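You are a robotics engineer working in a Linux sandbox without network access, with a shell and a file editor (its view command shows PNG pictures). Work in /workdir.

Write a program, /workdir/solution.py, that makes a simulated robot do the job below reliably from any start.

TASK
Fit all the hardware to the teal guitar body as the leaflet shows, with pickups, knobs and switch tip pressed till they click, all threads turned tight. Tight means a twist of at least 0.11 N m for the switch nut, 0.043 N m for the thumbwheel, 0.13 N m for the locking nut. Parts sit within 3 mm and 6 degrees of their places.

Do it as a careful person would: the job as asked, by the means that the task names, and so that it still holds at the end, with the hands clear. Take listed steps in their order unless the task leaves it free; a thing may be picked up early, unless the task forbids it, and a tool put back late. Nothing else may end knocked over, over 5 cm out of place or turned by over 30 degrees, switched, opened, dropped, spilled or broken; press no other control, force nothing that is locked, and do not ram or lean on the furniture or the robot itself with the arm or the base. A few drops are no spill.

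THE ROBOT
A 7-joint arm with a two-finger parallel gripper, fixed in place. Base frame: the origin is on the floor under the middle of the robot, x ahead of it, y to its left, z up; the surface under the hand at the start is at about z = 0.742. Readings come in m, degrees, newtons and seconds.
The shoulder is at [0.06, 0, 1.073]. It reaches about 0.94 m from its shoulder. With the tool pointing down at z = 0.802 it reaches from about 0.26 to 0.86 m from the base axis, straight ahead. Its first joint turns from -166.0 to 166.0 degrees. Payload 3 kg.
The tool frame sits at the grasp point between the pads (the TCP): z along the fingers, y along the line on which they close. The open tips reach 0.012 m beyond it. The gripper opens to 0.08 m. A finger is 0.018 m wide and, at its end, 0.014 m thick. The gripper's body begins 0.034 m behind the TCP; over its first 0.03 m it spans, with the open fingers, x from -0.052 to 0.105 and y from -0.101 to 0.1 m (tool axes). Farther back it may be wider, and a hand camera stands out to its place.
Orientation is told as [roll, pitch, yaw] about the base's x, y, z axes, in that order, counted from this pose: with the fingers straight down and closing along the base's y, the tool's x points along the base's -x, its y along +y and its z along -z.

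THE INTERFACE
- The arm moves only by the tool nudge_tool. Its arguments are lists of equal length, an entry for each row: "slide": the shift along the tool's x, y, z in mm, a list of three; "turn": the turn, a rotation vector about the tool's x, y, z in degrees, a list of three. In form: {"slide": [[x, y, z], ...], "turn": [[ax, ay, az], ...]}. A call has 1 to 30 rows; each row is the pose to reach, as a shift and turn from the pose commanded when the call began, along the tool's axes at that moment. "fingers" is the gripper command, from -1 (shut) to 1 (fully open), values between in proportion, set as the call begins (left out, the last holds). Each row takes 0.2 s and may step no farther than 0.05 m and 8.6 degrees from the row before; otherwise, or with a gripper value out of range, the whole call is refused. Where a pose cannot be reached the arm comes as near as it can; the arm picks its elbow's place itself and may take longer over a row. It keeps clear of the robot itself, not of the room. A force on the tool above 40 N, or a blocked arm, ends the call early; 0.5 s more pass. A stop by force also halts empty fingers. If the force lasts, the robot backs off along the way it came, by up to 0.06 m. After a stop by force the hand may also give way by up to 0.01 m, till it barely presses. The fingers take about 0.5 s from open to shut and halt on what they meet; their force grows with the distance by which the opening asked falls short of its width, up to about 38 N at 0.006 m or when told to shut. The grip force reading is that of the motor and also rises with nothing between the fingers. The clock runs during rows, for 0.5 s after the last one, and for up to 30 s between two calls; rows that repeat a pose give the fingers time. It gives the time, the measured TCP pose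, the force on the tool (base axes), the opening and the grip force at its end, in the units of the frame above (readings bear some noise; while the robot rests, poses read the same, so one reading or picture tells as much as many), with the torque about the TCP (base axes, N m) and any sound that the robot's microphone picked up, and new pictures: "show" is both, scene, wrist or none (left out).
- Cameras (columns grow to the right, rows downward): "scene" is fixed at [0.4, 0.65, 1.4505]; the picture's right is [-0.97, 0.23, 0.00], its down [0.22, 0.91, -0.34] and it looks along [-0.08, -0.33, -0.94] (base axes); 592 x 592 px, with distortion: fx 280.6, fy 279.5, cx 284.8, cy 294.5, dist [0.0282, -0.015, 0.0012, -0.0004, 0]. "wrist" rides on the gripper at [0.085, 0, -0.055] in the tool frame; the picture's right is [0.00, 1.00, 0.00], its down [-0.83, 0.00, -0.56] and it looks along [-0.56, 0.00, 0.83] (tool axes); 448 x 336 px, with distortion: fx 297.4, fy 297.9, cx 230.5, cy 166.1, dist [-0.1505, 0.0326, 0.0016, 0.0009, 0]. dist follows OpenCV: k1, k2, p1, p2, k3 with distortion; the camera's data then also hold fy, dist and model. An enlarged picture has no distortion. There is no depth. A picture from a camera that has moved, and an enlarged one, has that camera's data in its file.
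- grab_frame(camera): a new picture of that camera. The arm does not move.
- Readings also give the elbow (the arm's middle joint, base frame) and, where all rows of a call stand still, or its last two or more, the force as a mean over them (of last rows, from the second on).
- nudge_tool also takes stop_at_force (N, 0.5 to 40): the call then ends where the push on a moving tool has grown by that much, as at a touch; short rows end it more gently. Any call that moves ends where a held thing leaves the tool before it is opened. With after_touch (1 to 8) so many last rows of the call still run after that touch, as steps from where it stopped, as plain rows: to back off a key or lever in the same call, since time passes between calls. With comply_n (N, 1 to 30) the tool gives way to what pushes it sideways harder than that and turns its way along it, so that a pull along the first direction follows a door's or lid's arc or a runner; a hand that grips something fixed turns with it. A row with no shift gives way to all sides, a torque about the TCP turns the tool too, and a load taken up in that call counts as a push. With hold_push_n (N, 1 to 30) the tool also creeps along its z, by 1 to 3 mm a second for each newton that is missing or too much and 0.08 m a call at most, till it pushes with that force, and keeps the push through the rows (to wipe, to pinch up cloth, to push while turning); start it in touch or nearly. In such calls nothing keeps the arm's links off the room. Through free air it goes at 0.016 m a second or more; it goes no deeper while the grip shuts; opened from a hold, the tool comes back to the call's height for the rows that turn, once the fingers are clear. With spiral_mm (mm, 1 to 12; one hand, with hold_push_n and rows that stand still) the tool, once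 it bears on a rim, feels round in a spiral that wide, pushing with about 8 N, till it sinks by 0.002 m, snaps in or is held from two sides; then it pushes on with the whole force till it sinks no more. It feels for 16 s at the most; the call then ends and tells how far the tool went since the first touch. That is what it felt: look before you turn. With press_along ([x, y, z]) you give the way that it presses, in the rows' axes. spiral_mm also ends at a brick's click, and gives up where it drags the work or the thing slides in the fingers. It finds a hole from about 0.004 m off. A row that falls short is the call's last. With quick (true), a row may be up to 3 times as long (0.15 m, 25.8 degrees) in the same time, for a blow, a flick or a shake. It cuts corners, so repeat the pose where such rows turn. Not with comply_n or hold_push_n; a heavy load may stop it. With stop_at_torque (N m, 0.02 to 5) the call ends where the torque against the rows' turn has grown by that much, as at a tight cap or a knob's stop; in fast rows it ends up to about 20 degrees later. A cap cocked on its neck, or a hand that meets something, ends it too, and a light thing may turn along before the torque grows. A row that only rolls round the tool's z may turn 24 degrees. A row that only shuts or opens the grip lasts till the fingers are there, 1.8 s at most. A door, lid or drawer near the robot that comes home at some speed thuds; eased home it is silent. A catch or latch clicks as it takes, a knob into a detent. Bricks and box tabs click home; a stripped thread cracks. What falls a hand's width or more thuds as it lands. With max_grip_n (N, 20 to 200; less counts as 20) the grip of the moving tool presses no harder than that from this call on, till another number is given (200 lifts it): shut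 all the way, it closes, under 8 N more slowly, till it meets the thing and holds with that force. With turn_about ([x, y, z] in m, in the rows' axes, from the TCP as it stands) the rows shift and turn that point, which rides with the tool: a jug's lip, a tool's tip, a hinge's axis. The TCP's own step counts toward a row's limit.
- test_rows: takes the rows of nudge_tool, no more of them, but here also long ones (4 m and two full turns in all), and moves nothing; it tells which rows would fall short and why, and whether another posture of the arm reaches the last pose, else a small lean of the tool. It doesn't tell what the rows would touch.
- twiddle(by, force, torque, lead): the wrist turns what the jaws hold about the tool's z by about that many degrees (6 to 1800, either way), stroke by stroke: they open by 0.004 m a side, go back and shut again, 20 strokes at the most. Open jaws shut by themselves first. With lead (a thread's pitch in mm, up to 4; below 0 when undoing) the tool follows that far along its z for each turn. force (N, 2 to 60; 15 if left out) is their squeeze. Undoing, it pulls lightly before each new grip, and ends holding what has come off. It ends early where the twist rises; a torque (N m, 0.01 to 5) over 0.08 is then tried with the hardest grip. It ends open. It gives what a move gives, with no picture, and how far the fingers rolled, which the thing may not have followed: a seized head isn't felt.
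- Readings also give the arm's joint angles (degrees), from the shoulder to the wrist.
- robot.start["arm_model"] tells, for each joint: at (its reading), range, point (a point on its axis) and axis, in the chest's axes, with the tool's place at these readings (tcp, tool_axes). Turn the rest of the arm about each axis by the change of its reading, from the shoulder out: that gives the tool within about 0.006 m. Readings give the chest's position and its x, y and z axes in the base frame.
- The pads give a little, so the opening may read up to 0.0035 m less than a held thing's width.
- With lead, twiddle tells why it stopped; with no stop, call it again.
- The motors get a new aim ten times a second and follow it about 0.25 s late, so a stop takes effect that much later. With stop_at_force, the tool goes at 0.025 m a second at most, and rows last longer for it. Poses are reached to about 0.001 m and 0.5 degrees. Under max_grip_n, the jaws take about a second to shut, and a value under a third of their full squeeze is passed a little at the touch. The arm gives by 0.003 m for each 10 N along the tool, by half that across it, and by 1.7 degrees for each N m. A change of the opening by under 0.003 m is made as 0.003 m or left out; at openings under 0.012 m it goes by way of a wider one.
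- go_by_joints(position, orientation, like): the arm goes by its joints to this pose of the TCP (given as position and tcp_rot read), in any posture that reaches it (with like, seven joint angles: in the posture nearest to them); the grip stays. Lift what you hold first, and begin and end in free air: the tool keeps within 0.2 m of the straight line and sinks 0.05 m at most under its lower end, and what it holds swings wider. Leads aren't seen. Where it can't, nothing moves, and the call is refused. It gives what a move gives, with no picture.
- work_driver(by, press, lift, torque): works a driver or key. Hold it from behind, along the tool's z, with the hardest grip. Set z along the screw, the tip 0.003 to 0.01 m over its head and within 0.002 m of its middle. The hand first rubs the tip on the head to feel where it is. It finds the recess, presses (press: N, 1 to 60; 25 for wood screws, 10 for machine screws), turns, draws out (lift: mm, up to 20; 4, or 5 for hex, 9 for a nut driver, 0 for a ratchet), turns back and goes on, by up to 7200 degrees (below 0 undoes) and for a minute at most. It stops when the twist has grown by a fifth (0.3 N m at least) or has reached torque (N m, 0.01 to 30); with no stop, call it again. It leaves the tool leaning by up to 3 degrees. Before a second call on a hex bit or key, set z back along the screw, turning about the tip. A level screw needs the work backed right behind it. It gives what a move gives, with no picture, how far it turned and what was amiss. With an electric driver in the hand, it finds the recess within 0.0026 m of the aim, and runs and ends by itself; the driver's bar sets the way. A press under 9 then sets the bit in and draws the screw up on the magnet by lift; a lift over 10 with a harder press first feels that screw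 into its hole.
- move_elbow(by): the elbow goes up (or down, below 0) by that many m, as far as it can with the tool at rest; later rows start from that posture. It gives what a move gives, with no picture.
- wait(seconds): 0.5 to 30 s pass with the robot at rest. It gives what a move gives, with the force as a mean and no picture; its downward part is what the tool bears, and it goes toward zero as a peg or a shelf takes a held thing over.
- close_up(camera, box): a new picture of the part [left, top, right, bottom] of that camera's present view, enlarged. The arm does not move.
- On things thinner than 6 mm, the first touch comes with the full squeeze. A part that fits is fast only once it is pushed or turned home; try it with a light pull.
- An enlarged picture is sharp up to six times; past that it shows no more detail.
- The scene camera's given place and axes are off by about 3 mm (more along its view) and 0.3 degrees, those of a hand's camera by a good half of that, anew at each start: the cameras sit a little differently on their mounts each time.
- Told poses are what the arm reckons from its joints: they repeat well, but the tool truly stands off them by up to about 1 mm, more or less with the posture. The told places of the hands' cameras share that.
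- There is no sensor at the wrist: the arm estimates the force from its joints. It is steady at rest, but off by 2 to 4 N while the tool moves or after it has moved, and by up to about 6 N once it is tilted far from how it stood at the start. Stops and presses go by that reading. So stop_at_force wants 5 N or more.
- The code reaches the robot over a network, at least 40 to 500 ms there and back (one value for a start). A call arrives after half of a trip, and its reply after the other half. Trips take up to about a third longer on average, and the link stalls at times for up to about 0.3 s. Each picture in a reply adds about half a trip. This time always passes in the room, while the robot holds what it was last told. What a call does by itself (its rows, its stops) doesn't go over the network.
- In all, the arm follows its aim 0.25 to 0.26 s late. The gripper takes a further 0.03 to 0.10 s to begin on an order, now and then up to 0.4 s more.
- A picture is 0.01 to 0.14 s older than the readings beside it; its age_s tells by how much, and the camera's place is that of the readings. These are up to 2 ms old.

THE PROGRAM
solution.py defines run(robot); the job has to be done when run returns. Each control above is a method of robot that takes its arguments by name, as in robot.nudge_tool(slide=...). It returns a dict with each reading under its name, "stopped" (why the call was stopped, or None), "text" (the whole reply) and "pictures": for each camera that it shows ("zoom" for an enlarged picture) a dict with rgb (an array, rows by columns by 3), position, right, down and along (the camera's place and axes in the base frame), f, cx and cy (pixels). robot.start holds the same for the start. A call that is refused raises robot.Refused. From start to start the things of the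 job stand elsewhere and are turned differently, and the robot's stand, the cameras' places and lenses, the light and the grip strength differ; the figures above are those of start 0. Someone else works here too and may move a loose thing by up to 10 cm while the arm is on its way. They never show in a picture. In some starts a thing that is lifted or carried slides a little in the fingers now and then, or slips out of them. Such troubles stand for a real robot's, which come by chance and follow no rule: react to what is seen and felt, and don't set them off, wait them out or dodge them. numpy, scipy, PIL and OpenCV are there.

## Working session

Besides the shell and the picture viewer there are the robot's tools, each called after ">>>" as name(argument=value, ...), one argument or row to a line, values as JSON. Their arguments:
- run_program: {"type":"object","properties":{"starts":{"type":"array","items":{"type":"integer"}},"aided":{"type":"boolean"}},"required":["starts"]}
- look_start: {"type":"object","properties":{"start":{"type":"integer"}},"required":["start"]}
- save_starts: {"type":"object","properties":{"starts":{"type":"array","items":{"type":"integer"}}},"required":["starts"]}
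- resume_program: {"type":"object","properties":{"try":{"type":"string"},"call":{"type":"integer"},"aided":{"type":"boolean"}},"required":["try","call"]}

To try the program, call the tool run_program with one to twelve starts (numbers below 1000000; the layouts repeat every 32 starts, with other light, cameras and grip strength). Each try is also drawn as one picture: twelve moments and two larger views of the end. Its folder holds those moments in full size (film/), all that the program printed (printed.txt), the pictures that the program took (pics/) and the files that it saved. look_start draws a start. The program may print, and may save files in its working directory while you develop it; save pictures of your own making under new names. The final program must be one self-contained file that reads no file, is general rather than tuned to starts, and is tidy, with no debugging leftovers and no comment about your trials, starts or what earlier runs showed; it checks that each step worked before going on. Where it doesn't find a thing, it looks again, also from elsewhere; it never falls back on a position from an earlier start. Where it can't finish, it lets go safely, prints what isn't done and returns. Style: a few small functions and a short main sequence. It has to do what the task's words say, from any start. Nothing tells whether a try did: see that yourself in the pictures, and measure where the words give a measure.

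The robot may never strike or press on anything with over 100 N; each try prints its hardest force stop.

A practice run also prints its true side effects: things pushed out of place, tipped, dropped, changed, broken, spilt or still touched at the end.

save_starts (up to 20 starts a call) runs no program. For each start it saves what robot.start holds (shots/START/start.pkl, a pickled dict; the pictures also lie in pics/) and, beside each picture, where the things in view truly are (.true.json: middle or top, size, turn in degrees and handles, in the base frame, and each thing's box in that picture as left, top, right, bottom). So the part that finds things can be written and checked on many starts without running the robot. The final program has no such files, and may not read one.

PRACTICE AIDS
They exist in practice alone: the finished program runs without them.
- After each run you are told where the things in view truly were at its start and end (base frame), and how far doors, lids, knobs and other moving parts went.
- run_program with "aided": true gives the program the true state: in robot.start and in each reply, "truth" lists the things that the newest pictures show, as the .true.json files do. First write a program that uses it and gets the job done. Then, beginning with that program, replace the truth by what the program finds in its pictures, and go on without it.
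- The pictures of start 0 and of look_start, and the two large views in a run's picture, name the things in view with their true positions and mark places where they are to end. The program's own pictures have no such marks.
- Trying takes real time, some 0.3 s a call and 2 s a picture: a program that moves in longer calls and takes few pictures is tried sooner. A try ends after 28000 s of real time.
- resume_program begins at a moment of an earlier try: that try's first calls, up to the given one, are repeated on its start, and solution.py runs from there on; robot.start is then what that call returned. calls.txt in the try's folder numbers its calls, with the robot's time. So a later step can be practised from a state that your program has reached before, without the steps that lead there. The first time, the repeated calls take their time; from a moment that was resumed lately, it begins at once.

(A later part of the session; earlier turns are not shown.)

```bash
cd /workdir; ls; wc -l src/*.py; cat src/a_geo.py src/b_shape.py src/c_job.py
```

```text
dev
pics
runs
shots
solution.py
src
start0
v
   87 src/a_geo.py
  200 src/b_shape.py
   65 src/c_job.py
  149 src/d_fit.py
  116 src/e_find.py
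  133 src/f_arm.py
  166 src/g_bench.py
  155 src/h_look.py
  218 src/i_grasp.py
  148 src/j_fit.py
 1437 total
"""Fits the hardware to the teal guitar body in the leaflet's order.

Parts are found by matching their shapes to the edges in hand-camera pictures. Lengths are in millimetres, angles
in degrees, and poses are 4x4 matrices in the body's frame: z up from its top, x to its tail, y to the leaflet.
"""
import collections
import functools

import cv2
import numpy as np
from scipy import ndimage
from scipy.spatial.transform import Rotation

X, Y, Z = np.eye(3)
DOWN = np.diag([-1.0, 1.0, -1.0])


class Trouble(Exception):
    """A step that could not be done."""


# ---------------------------------------------------------------- geometry

def unit(v):
    v = np.asarray(v, float)
    return v / np.maximum(np.linalg.norm(v, axis=-1, keepdims=True), 1e-9)


def turn(vector):
    """Rotation matrix of a rotation vector."""
    return Rotation.from_rotvec(vector, degrees=True).as_matrix()


def turn_vector(matrix):
    return Rotation.from_matrix(matrix).as_rotvec(degrees=True)


def angle(a, b):
    return np.degrees(np.arccos(np.clip(np.dot(unit(a), unit(b)), -1, 1)))


def swing(a, b):
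    """Rotation vector of the shortest turn from direction a to direction b."""
    return unit(np.cross(a, b)) * angle(a, b)


def heading(v):
    return np.degrees(np.arctan2(v[1], v[0]))


def wrapped(degrees):
    return (degrees + 180) % 360 - 180


def upright(yaw):
    """The tool's rotation with the fingers straight down."""
    return turn(Z * yaw) @ DOWN


def pose(position=(0, 0, 0), rotation=np.eye(3)):
    out = np.eye(4)
    out[:3, :3], out[:3, 3] = rotation, position
    return out


def inverse(frame):
    return pose(-frame[:3, :3].T @ frame[:3, 3], frame[:3, :3].T)


def apply(frame, points):
    return np.asarray(points, float) @ frame[:3, :3].T + frame[:3, 3]


def shifted(frame, by):
    return pose(frame[:3, 3] + by, frame[:3, :3])


def apart(a, b):
    return np.linalg.norm(a[:3, 3] - b[:3, 3])


def near(a, b, millimetres, degrees):
    return apart(a, b) < millimetres and np.linalg.norm(turn_vector(a[:3, :3].T @ b[:3, :3])) < degrees


def grid(*axes):
    return np.stack(np.meshgrid(*axes, indexing="ij"), -1).reshape(-1, len(axes))


# ---------------------------------------------------------------- shapes

def contour(core, radius, step):
    """Points and outward normals round a rectangle (half sizes: core) whose corners are rounded."""
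    arcs = max(2, int(np.ceil(radius * np.pi / 2 / step)))
    spots, normals = [], []
    for quarter, corner in enumerate(np.array([(1, 1), (-1, 1), (-1, -1), (1, -1)]) * core):
        for a in (quarter + (np.arange(arcs) + 0.5) / arcs) * np.pi / 2:
            spots.append(corner)
            normals.append((np.cos(a), np.sin(a)))
        normal = np.round([np.cos((quarter + 1) * np.pi / 2), np.sin((quarter + 1) * np.pi / 2)])
        side = np.array([-normal[1], normal[0]]) * 2 * core
        count = int(np.ceil(np.abs(side).sum() / step))
        for share in (np.arange(count) + 0.5) / max(count, 1):
            spots.append(corner + side * share)
            normals.append(normal)
    return np.pad(spots, ((0, 0), (0, 1))), np.pad(normals, ((0, 0), (0, 1)))


class Shape:
    """Convex blocks with marks on them. An edge point has a place, a direction and two face normals."""

    def __init__(self, step):
        self.step, self.blocks = step, []
        self.edges, self.smooth = np.zeros((0, 4, 3)), np.zeros(0, bool)

    @property
    def points(self):
        return self.edges[:, 0]

    def size(self):
        return np.ptp(self.points, axis=0)

    def inner(self):
        """Some points just inside the outline."""
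        rim = self.points[(self.edges[:, 2] != self.edges[:, 3]).any(1) & ~self.smooth]
        rim = rim[np.linspace(0, len(rim) - 1, 31).astype(int)]
        return rim - 2 * unit(rim * (1, 1, 0.3))

    @property
    def round(self):
        return self.size[1] < 1.1 * self.size[0]

    def add(self, frame, places, along, first, second, smooth=False):
        rows = np.stack(np.broadcast_arrays(places, along, first, second), 1) @ frame[:3, :3].T
        rows[:, 0] += frame[:3, 3]
        self.edges = np.r_[self.edges, rows]
        self.smooth = np.r_[self.smooth, np.full(len(rows), smooth)]
        return self

    def block(self, profile, core=(0, 0)):
        """A body whose section is a rounded rectangle; profile lists (corner radius, height) upwards."""
        profile, core = np.array(profile, float), np.array(core, float)
        faces = np.r_[[(0, -1)], unit(np.diff(profile, axis=0)[:, ::-1] * (1, -1)), [(0, 1)]]
        for (radius, height), below, above in zip(profile, faces, faces[1:]):
            spots, out = contour(core, radius, self.step)
            self.add(pose(), spots + out * radius + Z * height, np.cross(Z, out),
                     out * below[0] + Z * below[1], out * above[0] + Z * above[1])
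        widest = profile[:, 0].max()
        low, high = profile[profile[:, 0] == widest, 1][[0, -1]]
        count = int((high - low) / self.step + 0.5)
        heights = low + (high - low) * (np.arange(count)[:, None] + 0.5) / max(count, 1)
        for a in (np.arange(48) + 0.5) * 7.5:
            out, before, after = (turn(Z * (a + d)) @ X for d in (0, -3.75, 3.75))
            self.add(pose(), np.sign(out) * np.r_[core, 0] + out * widest + heights * Z, Z, before, after, True)
        self.blocks.append((pose(), core, widest, profile[0, 1], profile[-1, 1]))
        return self

    def mark(self, radius, at, below=False, core=(0, 0)):
        """An outline on a flat face: a hole's rim, a cap, a screw."""
        spots, out = contour(np.array(core, float), radius, self.step)
        return self.add(pose(at, DOWN if below else np.eye(3)), spots + out * radius, np.cross(Z, out), Z, Z)

    def line(self, start, end, first, second, smooth=False):
        start, end = np.array(start, float), np.array(end, float)
        count = int(np.ceil(np.linalg.norm(end - start) / self.step))
        places = start + (end - start) * (np.arange(count)[:, None] + 0.5) / count
        return self.add(pose(), places, unit(end - start), first, second, smooth)

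    def box(self, frame, margin):
        """Corners of the box round the shape."""
        return apply(frame, grid(*zip(self.points.min(0) - margin, self.points.max(0) + margin)))

    def distance(self, points):
        """Signed distance of points from the blocks."""
        nearest = np.full(points.shape[:-1], 500.0)
        for back, core, radius, low, high in self.blocks:
            local = apply(back, points)
            beyond = np.abs(local[..., :2]) - core
            side = np.linalg.norm(np.maximum(beyond, 0), axis=-1) + np.minimum(beyond.max(-1), 0) - radius
            end = np.abs(local[..., 2] - (low + high) / 2) - (high - low) / 2
            gap = np.hypot(np.maximum(side, 0), np.maximum(end, 0)) + np.minimum(np.maximum(side, end), 0)
            nearest = np.minimum(nearest, gap)
        return nearest

    def hides(self, points, eye):
        """Which points lie behind the blocks, seen from the eye."""
        rays, gone, hidden = unit(eye - points), np.ones(len(points)), np.zeros(len(points), bool)
        for _ in range(10):
            gap = self.distance(points + rays * gone[:, None])
            hidden |= gap < -0.35
            gone += np.abs(gap) + 0.8
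        return hidden

    def facing(self, eyes):
        """Which edge points show from each of these eyes, if nothing is in the way."""
        first, second = (eyes @ self.edges[:, k].T > (self.edges[:, k] * self.points).sum(1) for k in (2, 3))
        return np.where(self.smooth, first ^ second, first | second)


def rod(diameter, low, high, top=0.0, bottom=0.0):
    """Profile of a cylinder with chamfers."""
    radius = diameter / 2
    corners = [(radius - bottom, low), (radius, low + bottom), (radius, high - top), (radius - top, high)]
    return list(dict.fromkeys(corners))


def cylinder(diameter, height, cap=0.0, bore=0.0):
    shape = Shape(max(0.5, diameter / 36)).block(rod(diameter, -height / 2, height / 2, 0.6, 0.6))
    if cap:
        shape.mark(cap / 2, Z * height / 2)
    return shape.mark(bore / 2, -Z * height / 2, below=True) if bore else shape


def telltale(shape, bore):
    """What tells a part's top from its bottom: the mouth of its blind bore, or what stands on its main block."""
    sign, (_, _, _, low, high) = Shape(0.3), shape.blocks[0]
    if bore:
        return sign.mark(bore / 2, Z * low, below=True)
    above = (shape.points[:, 2] > high + 0.2) & ~shape.smooth
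    sign.blocks = shape.blocks
    return sign.add(pose(), *shape.edges[above].transpose(1, 0, 2))


def slab(width, length, radius, low, high):
    return Shape(1.2).block([(radius, low), (radius, high)], (width / 2 - radius, length / 2 - radius))


def pickup(width, length, pitch):
    shape = slab(width, length, 5, -13, 13)
    for k in range(6):
        shape.mark(2.1, (0, (k - 2.5) * pitch, 13.3))
    return shape


def ring(width, length, inner_width, inner_length):
    return slab(width, length, 3, -2.5, 2.5).mark(4, Z * 2.5, core=(inner_width / 2 - 4, inner_length / 2 - 4))


def bridge():
    shape = slab(13, 88, 5, -6.5, 2.5)
    for end in (-1, 1):
        shape.mark(2.4, (0, 37 * end, 2.5)).mark(2.4, (0, 37 * end, -6.5), below=True)
    for y in (np.arange(6) - 2.5) * 10.4:
        shape.line((0, y - 4.4, 6.5), (0, y + 4.4, 6.5), unit((1, 0, 1)), unit((-1, 0, 1)))
        for side in (-1, 1):
            slope = unit((side, 0, 1))
            shape.line((3.9 * side, y - 4.4, 2.5), (3.9 * side, y + 4.4, 2.5), Z, slope)
            for end in (-1, 1):
                shape.line((3.9 * side, y + 4.4 * end, 2.5), (0, y + 4.4 * end, 6.5), Y * end, slope)
    return shape


def tailpiece():
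    shape = slab(18, 102, 7.8, -7.5, 0.5)
    arch = [np.array((8.5 * np.cos(a), 0, 0.5 + 7 * np.sin(a))) for a in np.linspace(0, np.pi, 13)]
    faces = [unit(np.cross(Y, b - a)) for a, b in zip(arch, arch[1:])]
    for end in (-1, 1):
        shape.mark(4.1, (0, 41 * end, 0.5)).mark(4.1, (0, 41 * end, -7.5), below=True)
        shape.line(arch[0] + Y * 28.6 * end, arch[-1] + Y * 28.6 * end, Y * end, Y * end)
        for a, b, face in zip(arch, arch[1:], faces):
            shape.line(a + Y * 28.6 * end, b + Y * 28.6 * end, Y * end, face)
    for spot, before, after in zip(arch[1:], faces, faces[1:]):
        shape.line(spot - Y * 28.6, spot + Y * 28.6, before, after, True)
    shape.blocks.append((inverse(pose((0, 0, 0.5), turn(X * 90))), np.array([1.5, 0]), 6.6, -28.6, 28.6))
    return shape


def peg(*profiles):
    return functools.reduce(Shape.block, profiles, Shape(0.5))


def cavity(width, length):
    return Shape(1.0).mark(3, (0, 0, 0), core=(width / 2 - 3, length / 2 - 3))


def pads(opening):
    """The edges of the finger pads that the hand camera sees."""
    shape = Shape(0.5)
    lines = [((8.83, 1, 9.8), (8.83, 13, 9.8)), ((8.83, 1, -5.4), (8.83, 7, -5.4)),
             ((-8.6, 1, -5.5), (-8.6, 7, -5.5)), ((9.05, 9.35, -4.5), (9.05, 9.35, 8)),
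             ((8.95, 14.28, -4.5), (8.95, 14.28, 8)), ((-8.55, 0, -5), (-8.55, 0, -1))]
    for side in (-1, 1):
        for ends in (np.array(lines) + Y * opening / 2) * (1, side, 1):
            shape.line(*ends, X, -Z)
    return shape


# ---------------------------------------------------------------- the job

# colour: warmth, greenness and brightness; lift: the TCP's height over the part's middle in a plain grasp;
# bore: the hole that tells the lower end from the upper one
Kind = collections.namedtuple("Kind", "shape colour lift bore", defaults=[0])
BRASS, AMBER, BLACK = (0.70, 0.19, 5.3), (0.92, 0.17, 5.0), (0.02, 0, 4.35)
CHROME, CREAM, TEAL = (0.06, 0, 5.1), (0.21, 0.06, 5.48), (-0.23, 0.2, 5.25)
KINDS = {
    "thumbwheel": Kind(cylinder(19, 6, 4.5, 4.5), BRASS, 9),
    "spacer": Kind(cylinder(15, 10, 7.9, 7.9), BLACK, 9),
    "tailpiece": Kind(tailpiece(), CHROME, 7),
    "locking nut": Kind(cylinder(18, 14), CHROME, 13, 6.5),
    "bridge": Kind(bridge(), (0.18, 0.02, 5.0), 8),
    "bridge pickup": Kind(pickup(35, 85, 10.45), BLACK, 17),
    "neck pickup": Kind(pickup(30, 68, 9.85), CHROME, 17),
    "large ring": Kind(ring(49, 101, 36.1, 86.1), CREAM, 10),
    "small ring": Kind(ring(44, 84, 31.1, 69.1), CREAM, 10),
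    "washer": Kind(Shape(0.9).block(rod(33, -0.8, 0.8, 0.5)).mark(6.2, Z * 0.8), CREAM, 9),
    "switch nut": Kind(cylinder(19, 7, 12.7, 12.7), CHROME, 9.5),
    "switch tip": Kind(cylinder(10.4, 17), AMBER, 11, 4.4),
    "volume knob": Kind(cylinder(25, 14.5, 14.9), AMBER, 10, 6.5),
    "tone knob": Kind(cylinder(25, 14.5, 14.9), BLACK, 10, 6.5)}

Seat = collections.namedtuple("Seat", "shape spot")
POSTS = [Seat(peg(rod(3.88, 2, 18.6, 1), rod(9.05, 0, 2)), (66, y, 0)) for y in (37, -37)]
STUDS = [Seat(peg(rod(5.96, 18.2, 28.2, 1), rod(7, 0, 18.2)), (115, y, 0)) for y in (41, -41)]
CAVITIES = [Seat(cavity(36, 86), (15.3, 0, 0)), Seat(cavity(31, 69), (-74.7, 0, 0))]
SWITCH = Seat(peg(rod(3.82, 16, 24.3, 1), rod(6, 7.9, 16), rod(10, 6.6, 7.9), rod(11.5, 0, 6.6)), (-128.8, -88, 0))
POTS = [Seat(peg(rod(5.95, 2.6, 13.8, 1)), (x, y, 0))
        for x, y in ((11.1, 87.7), (57, 109.7), (108.9, 112.7), (154.8, 85.8))]

# heights of the part's middle: as it passes the top of its seat, where it has come down, and when it is home
Step = collections.namedtuple("Step", "name seats action over touch home")
STEPS = [
    *(Step("thumbwheel", [post], "screw", 21.6, 9.5, 5.0) for post in POSTS),
    *(Step("spacer", [stud], "lay", 33.2, 5.0, 5.0) for stud in STUDS),
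    Step("tailpiece", STUDS, "lay", 35.7, 17.4, 17.4),
    *(Step("locking nut", [stud], "screw", 35.2, 31.4, 25.2) for stud in STUDS),
    Step("bridge", POSTS, "lay", 25.1, 14.5, 14.5),
    Step("bridge pickup", CAVITIES[:1], "press", 13.0, -1.3, -2.8),
    Step("neck pickup", CAVITIES[1:], "press", 13.0, -1.3, -2.8),
    Step("large ring", CAVITIES[:1], "lay", 13.0, 4.9, 2.5),
    Step("small ring", CAVITIES[1:], "lay", 13.0, 4.9, 2.5),
    Step("washer", [SWITCH], "lay", 25.1, 5.6, 0.8),
    Step("switch nut", [SWITCH], "screw", 27.8, 11.6, 5.1),
    Step("switch tip", [SWITCH], "press", 32.8, 27.0, 25.0),
    *(Step("volume knob", [pot], "press", 21.0, 12.3, 10.8) for pot in POTS[::2]),
    *(Step("tone knob", [pot], "press", 21.0, 12.3, 10.8) for pot in POTS[1::2])]

BODY_TOP, TABLE, CAVITY_FLOOR = 783.5, -43.5, -15.5
OUTLINE = np.array([
    (183, 102), (166, 123), (150, 135), (125, 144), (104, 147), (62, 140), (0, 109), (-29, 100), (-50, 102),
    (-103, 121), (-124, 122), (-142, 117), (-156, 107), (-159, 96), (-154, 87), (-132, 69), (-130, 55), (-139, 43),
    (-165, 27), (-169, -30), (-155, -44), (-152, -54), (-162, -67), (-191, -84), (-192, -99), (-174, -117),
    (-149, -124), (-125, -124), (-62, -102), (-33, -100), (-9, -108), (31, -135), (59, -144), (103, -145),
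    (143, -133), (162, -117), (176, -96), (195, -28), (199, 7), (197, 53)], float)
# what the hand keeps out of, as x range, y range and the heights at the front and the back:
# the two leaflets, the valves in their rack, the wall
KEEP_OUT = [((-213, 213), (164, 322), (TABLE, 243)), ((-720, -437), (164, 322), (TABLE, 243)),
            ((-620, -478), (68, 112), (66, 66)), ((-720, 720), (322, 380), (600, 600))]
# the stretches of the bench that are searched, and a free place on the body to set a part down
PATCHES = [(320, -55), (320, 165), (-320, 165), (-320, -55), (0, -55), (0, 60), (-540, -55), (540, -55), (540, 165)]
REST = np.array([72.0, -100.0, 0.0])
```

```bash
cd /workdir; cat src/d_fit.py src/e_find.py
```

```text
# ---------------------------------------------------------------- fitting shapes to pictures

COARSE = (1.5, 1.2, 1, 0.8, 0.6, 0.5)
FINE = (0.7, 0.5, 0.4, 0.3, 0.25, 0.2, 0.15, 0.12)


def lookup(image, pixels):
    """Bilinear samples of an image at an array of pixel positions."""
    flat = pixels.reshape(-1, 2).astype(np.float32)
    padded = np.resize(flat, (len(flat) // 1024 + 1, 1024, 2))
    values = cv2.remap(image, padded, None, cv2.INTER_LINEAR, borderMode=cv2.BORDER_REPLICATE)
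    return values.reshape((-1,) + image.shape[2:])[:len(flat)].reshape(pixels.shape[:-1] + image.shape[2:])


class View:
    """An undistorted picture and its camera's pose. Each screen is a cloud of points that blocks the sight."""

    def __init__(self, picture, frame, screens=()):
        self.rgb, self.frame, self.eye = picture["rgb"], frame, frame[:3, 3]
        self.f, self.centre = picture["f"], np.array([picture["cx"], picture["cy"]])
        self.clear = np.pad(np.ones(np.subtract(self.rgb.shape[:2], 8), np.uint8), 4)
        for pixels, depth in map(self.project, screens):
            if (depth > 20).any():
                cv2.fillConvexPoly(self.clear, cv2.convexHull(np.int32(pixels[depth > 20])), 0)

    def project(self, points):
        local = (points - self.eye) @ self.frame[:3, :3]
        depth = np.maximum(local[..., 2], 1.0)
        return self.centre + self.f * local[..., :2] / depth[..., None], depth

    def sees(self, points):
        return lookup(self.clear, self.project(points)[0]) > 0

    def colour(self, points):
        """The median warmth, greenness and brightness at these points."""
        logs = np.log(lookup(self.rgb, self.project(points)[0]) + 25.0)
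        return np.median(logs @ [(1, -0.5, 0), (0, 1, 1), (-1, -0.5, 0)], axis=-2)


def slopes(view, blur):
    """Gradients of the log colours, scaled so that a step reads as its height."""
    smooth = cv2.GaussianBlur(np.log(view.rgb.astype(np.float32) + 25), (0, 0), blur) * (blur * 2.5 / 8)
    return cv2.Sobel(smooth, -1, 1, 0), cv2.Sobel(smooth, -1, 0, 1)


def visible(shape, frame, view):
    eye = apply(inverse(frame), view.eye)
    edges = shape.edges[shape.facing(eye[None])[0]]
    if len(shape.blocks) > 1 or not shape.round:
        edges = edges[~shape.hides(edges[:, 0], eye)]
    return edges[view.sees(apply(frame, edges[:, 0]))]


def match(edges, frame, view, reach):
    """For each edge point: its place, the way across it, how far off the picture's edge is, and how clear."""
    points = apply(frame, edges[:, 0])
    across = unit(np.cross(points - view.eye, edges[:, 1] @ frame[:3, :3].T))
    pixels = view.project(points)[0]
    normal = view.project(points + across)[0] - pixels
    scale, normal = np.linalg.norm(normal, axis=1) + 1e-6, unit(normal)[:, None]
    spread = np.clip(reach * scale.mean(), 0.8, 20)
    steps = np.arange(-int(2.5 * spread) - 2, int(2.5 * spread) + 3)
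    gx, gy = (lookup(g, pixels[:, None] + normal * steps[:, None]) for g in slopes(view, 1.0 if spread < 6 else 2.0))
    with_edge = np.linalg.norm(gx * normal[..., :1] + gy * normal[..., 1:], axis=-1)
    against = np.linalg.norm(gx * normal[..., 1:] - gy * normal[..., :1], axis=-1)[:, 1:-1]
    left, middle, right = with_edge[:, :-2], with_edge[:, 1:-1], with_edge[:, 2:]
    peak = (middle > left) & (middle >= right)
    offsets = steps[1:-1] + 0.5 * peak * (left - right) / np.minimum(left - 2 * middle + right, -1e-9)
    strength = np.maximum(middle - 1.5 * against - 0.03, 0)
    weights = peak * strength / (strength + 0.1) * np.exp(-offsets ** 2 / 2 / spread ** 2)
    best = np.arange(len(points)), weights.argmax(1)
    return points, across, offsets[best] / scale, weights[best]


def refine(shape, frame, views, reaches, give, prior=None):
    """Fit a pose to the pictures' edges; give is how far it may leave the prior (three shifts, three turns).

    Returns the share of the shape's edges that the pictures bear out, and the pose."""
    prior = frame if prior is None else prior
    stiffness = np.r_[1 / np.square(give), np.full(3 * len(views), 1 / 0.25 ** 2)]
    drifts, support = np.zeros((len(views), 3)), []
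    for stage, reach in enumerate(reaches):
        if stage % 3 == 0:
            shown = [visible(shape, frame, view) for view in views]
        state = np.r_[frame[:3, 3] - prior[:3, 3], turn_vector(frame[:3, :3] @ prior[:3, :3].T), drifts.ravel()]
        matrix, pull, support = np.diag(stiffness), -stiffness * state, []
        for k, (view, edges) in enumerate(zip(views, shown)):
            if len(edges) < 8:
                continue
            points, across, offsets, weights = match(edges, shifted(frame, drifts[k]), view, reach)
            rows = np.zeros((len(points), len(state)))
            rows[:, :3] = rows[:, 6 + 3 * k:9 + 3 * k] = across
            rows[:, 3:6] = np.radians(np.cross(points - frame[:3, 3], across))
            weighted = rows.T * weights * min(1, 60 / len(points)) / (0.5 * reach) ** 2
            matrix, pull = matrix + weighted @ rows, pull + weighted @ offsets
            support.extend(weights)
        step = np.linalg.solve(matrix, pull)
        frame = pose(frame[:3, 3] + step[:3], turn(step[3:6]) @ frame[:3, :3])
        drifts += step[6:].reshape(-1, 3)
    return (float(np.mean(support)) if support else 0.0), frame


def slide(shape, frame, views, spans, step):
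    """The shift within these spans that lays the shape on the most edges."""
    shifts = grid(*(np.arange(-int(s / step), int(s / step) + 1) * step for s in spans))
    total = -1e-6 * np.linalg.norm(shifts, axis=1)
    for view in views:
        edges = visible(shape, frame, view)
        edges = edges[::len(edges) // 100 + 1]
        if len(edges) < 8:
            continue
        points = apply(frame, edges[:, 0])
        pixels, depth = view.project(points)
        along = unit(view.project(points + edges[:, 1] @ frame[:3, :3].T)[0] - pixels)
        spots = view.project(points + shifts[:, None])[0]
        gx, gy = (lookup(g, spots) for g in slopes(view, round(max(1.0, 0.55 * step * view.f / depth.mean()), 1)))
        strength = np.linalg.norm(gx * along[:, 1:] - gy * along[:, :1], axis=-1)
        strength = np.maximum(strength - np.linalg.norm(gx * along[:, :1] + gy * along[:, 1:], axis=-1), 0)
        total += (strength / (strength + 0.15)).mean(1)
    return shifted(frame, shifts[total.argmax()])


def best(fits):
    return max(fits, key=lambda fit: fit[0])


def likeness(kind, frames, views, cast):
    """For each pose: how well the colour just inside the outline suits the kind of part, from 0 to 1."""
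    points = np.array([apply(frame, kind.shape.inner) for frame in frames])
    shown = np.array([view.sees(points).mean(1) > 0.8 for view in views])
    misfit = np.sum(((np.array([view.colour(points) for view in views]) - cast - kind.colour) / (0.3, 0.13, 0.75)) ** 2, -1)
    return (shown / (1 + misfit ** 2)).sum(0) / np.maximum(shown.sum(0), 1)


def right_way_up(kind, frame, views):
    """The pose, turned over if the pictures show the part's underside at what was taken for its top."""
    sign, middle, evidence = telltale(kind.shape, kind.bore), sum(kind.shape.blocks[0][3:]) / 2, []
    for way in (frame, frame @ pose(2 * Z * middle, DOWN)):
        facing = [view for view in views if angle(view.eye - way[:3, 3], way[:3, 2] * (-1 if kind.bore else 1)) < 77]
        if not len(sign.edges):
            evidence.append((way[2, 2], way))
        elif facing:
            evidence.append((refine(sign, way, facing, (0.4, 0.3, 0.25), (0.3, 0.3, 0.3, 0.1, 0.1, 0.1))[0] - 0.3, way))
        else:
            evidence.append((0.0, way))
    return best(evidence)[1]


# ---------------------------------------------------------------- searching for parts

CELL, LAYER, LAYERS = 1.25, 2.5, 20
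ROUND_LEANS = [(0, 0), (20, 0), (40, 0), (62, 0), (90, 0)]
LONG_LEANS = [(0, 0), (20, 0), (-20, 0), (0, 11), (0, -11), (90, 0), (-90, 0)]


def flatten(views, corner, cells):
    """Edge directions (as doubled angles) that pictures from one eye show on a level plane, and where they show it."""
    steps = (np.arange(2 * cells) - 0.5) * CELL / 2
    plane = (corner + grid(steps, steps, [0])).reshape(2 * cells, -1, 3)
    field = np.zeros(plane.shape, np.float32)
    for view in views:
        pixels, depth = view.project(plane)
        rgb = cv2.GaussianBlur(view.rgb, (0, 0), np.clip(0.2 * view.f / depth.mean(), 0.1, 4))
        smooth = cv2.GaussianBlur(np.log(lookup(rgb, pixels).astype(np.float32) + 25), (0, 0), 1.0)
        gy, gx = cv2.Sobel(smooth, -1, 1, 0), cv2.Sobel(smooth, -1, 0, 1)
        xx, yy, xy = (np.einsum("ijk,ijk->ij", a, b) for a, b in ((gx, gx), (gy, gy), (gx, gy)))
        field += np.dstack([yy - xx, -2 * xy, xx + yy + 0.2]) * (lookup(view.clear, pixels) / (xx + yy + 0.2))[..., None]
    return cv2.resize(field / np.maximum(field[..., 2:], 1), (cells, cells), interpolation=cv2.INTER_AREA)


@functools.lru_cache(maxsize=None)
def templates(shape, lean):
    """For each heading of a leaning shape: its rotation, its middle's height, and edge points with their directions."""
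    tilt, dip = lean
    yaws = range(0, 360, 360 // (1 + tilt // 5)) if shape.round else range(0, 180, 5)
    eyes, out = grid((-110, 110), (-110, 110), [350]), []
    for yaw in yaws:
        rotation = turn(Z * yaw) @ turn(X * dip) @ turn(Y * tilt)
        edges = shape.edges[np.nonzero(shape.facing(eyes @ rotation))[1], :2] @ rotation.T
        edges = edges[np.abs(edges[:, 1, 2]) < 0.7]
        bins = np.round(np.arctan2(edges[:, 1, 1], edges[:, 1, 0]) * 8 / np.pi).astype(int) % 8
        order = np.argsort(bins, kind="stable")
        shares = np.cumsum(np.bincount(bins)[bins[order]] ** -0.6)
        picks = order[np.searchsorted(shares, (np.arange(80) + 0.5) / 80 * shares[-1])]
        out.append((rotation, -(shape.points @ rotation[2]).min(), edges[picks, 0], bins[picks]))
    return out


class Volume:
    """The edges on which pictures from several eyes agree, in level layers above a square of the floor."""

    def __init__(self, groups, centre, half, floor):
        self.groups, self.corner = groups, np.r_[np.subtract(centre, half), floor]
        cells = 2 * int(half / CELL)
        total = np.zeros((LAYERS, cells, cells, 3), np.float32)
        for views in groups:
            field, eye = flatten(views, self.corner + Z * 15, cells), views[0].eye - self.corner
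            for k, scale in enumerate((eye[2] - np.arange(LAYERS) * LAYER) / (eye[2] - 15)):
                total[k] += cv2.warpAffine(field, np.c_[np.eye(2) * scale, eye[1::-1] / CELL * (1 - scale)], (cells, cells))
        self.edges = (total[..., 0] + 1j * total[..., 1]) / np.maximum(total[..., 2], min(len(groups), 2.5))
        self.strength = {shrink: self.by_direction(shrink) for shrink in (1, 2)}

    def by_direction(self, shrink):
        cells = self.edges.shape[1] // shrink
        edges = self.edges.reshape(LAYERS, cells, shrink, cells, shrink).mean((2, 4))
        edges = np.pad(edges, ((1, 12), (0, 0), (0, 0))).ravel()
        return [np.int16(np.maximum((edges * 1j ** (-k / 2)).real, -0.3) * 100) for k in range(8)]

    def ridges(self):
        """Points on the clear edges."""
        strength = np.abs(self.edges)
        cells = np.argwhere(strength.max(0) > 0.62)
        return self.corner + np.c_[cells * CELL, strength.argmax(0)[tuple(cells.T)] * LAYER]

    def propose(self, shape, lean, count):
        """The poses at which a leaning shape best matches the edges, each with its score."""
        shrink = 1 if shape.round else 2
        cell, cells, options = CELL * shrink, self.edges.shape[1] // shrink, templates(shape, lean)
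        top, choice = np.zeros((2, 8 * cells * cells), np.int16)
        for k, (_, height, points, bins) in enumerate(options):
            spots = np.round((points + Z * height) / (cell, cell, LAYER)).astype(int)
            total = np.zeros_like(top)
            for start, direction in zip(np.maximum((spots + (0, 0, 1)) @ (cells, 1, cells * cells), 0), bins):
                total += self.strength[shrink][direction][start:start + len(top)]
            choice[total > top] = k
            np.maximum(top, total, out=top)
        top, choice = top.reshape(8, cells, cells), choice.reshape(8, cells, cells)
        level, score = top.argmax(0), top.max(0)
        peaks = np.argwhere((score == ndimage.maximum_filter(score, 9)) & (score > 800))
        for i, j in peaks[np.argsort(-score[tuple(peaks.T)])[:count]]:
            rotation, height = options[choice[level[i, j], i, j]][:2]
            place = (i + 0.5) * cell - CELL / 2, (j + 0.5) * cell - CELL / 2, level[i, j] * LAYER + height
            yield score[i, j] / 8000, pose(self.corner + place, rotation)

    def showing(self, shape, frame):
        """From each eye, the picture that shows most of a shape."""
        corners = np.r_[shape.box(frame, 0), shape.box(frame, 8)]
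        shown = [best((view.sees(corners).sum(), view) for view in views) for views in self.groups]
        return [view for count, view in shown if count > 7]

    def find(self, kind, cast, count):
        """Likely poses of a kind of part at so many places, each with its score."""
        shape, views, guesses = kind.shape, sum(self.groups, []), []
        for lean in ROUND_LEANS if shape.round else LONG_LEANS:
            guesses += self.propose(shape, lean, 8 * count)
        if not guesses:
            return []
        scores, frames = zip(*guesses)
        scores, places, fits = scores * likeness(kind, frames, views, cast), [], []
        for k in np.argsort(-scores):
            place = next((place for place in places if apart(place[0][1], frames[k]) < 9), None)
            if place:
                place.append((scores[k], frames[k]))
            elif len(places) < count and scores[k] > max(0.1, 0.4 * scores.max()):
                places.append([(scores[k], frames[k])])
        for place in places:
            views = self.showing(shape, place[0][1])
            support, frame = best(refine(shape, frame, views, COARSE, (3, 3, 3, 10, 10, 10))
                                  for score, frame in place[:6] if score > 0.6 * place[0][0])
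            if len(views) > 1:
                fits.append((support * likeness(kind, [frame], views, cast)[0] ** 0.5, frame))
        return fits
```

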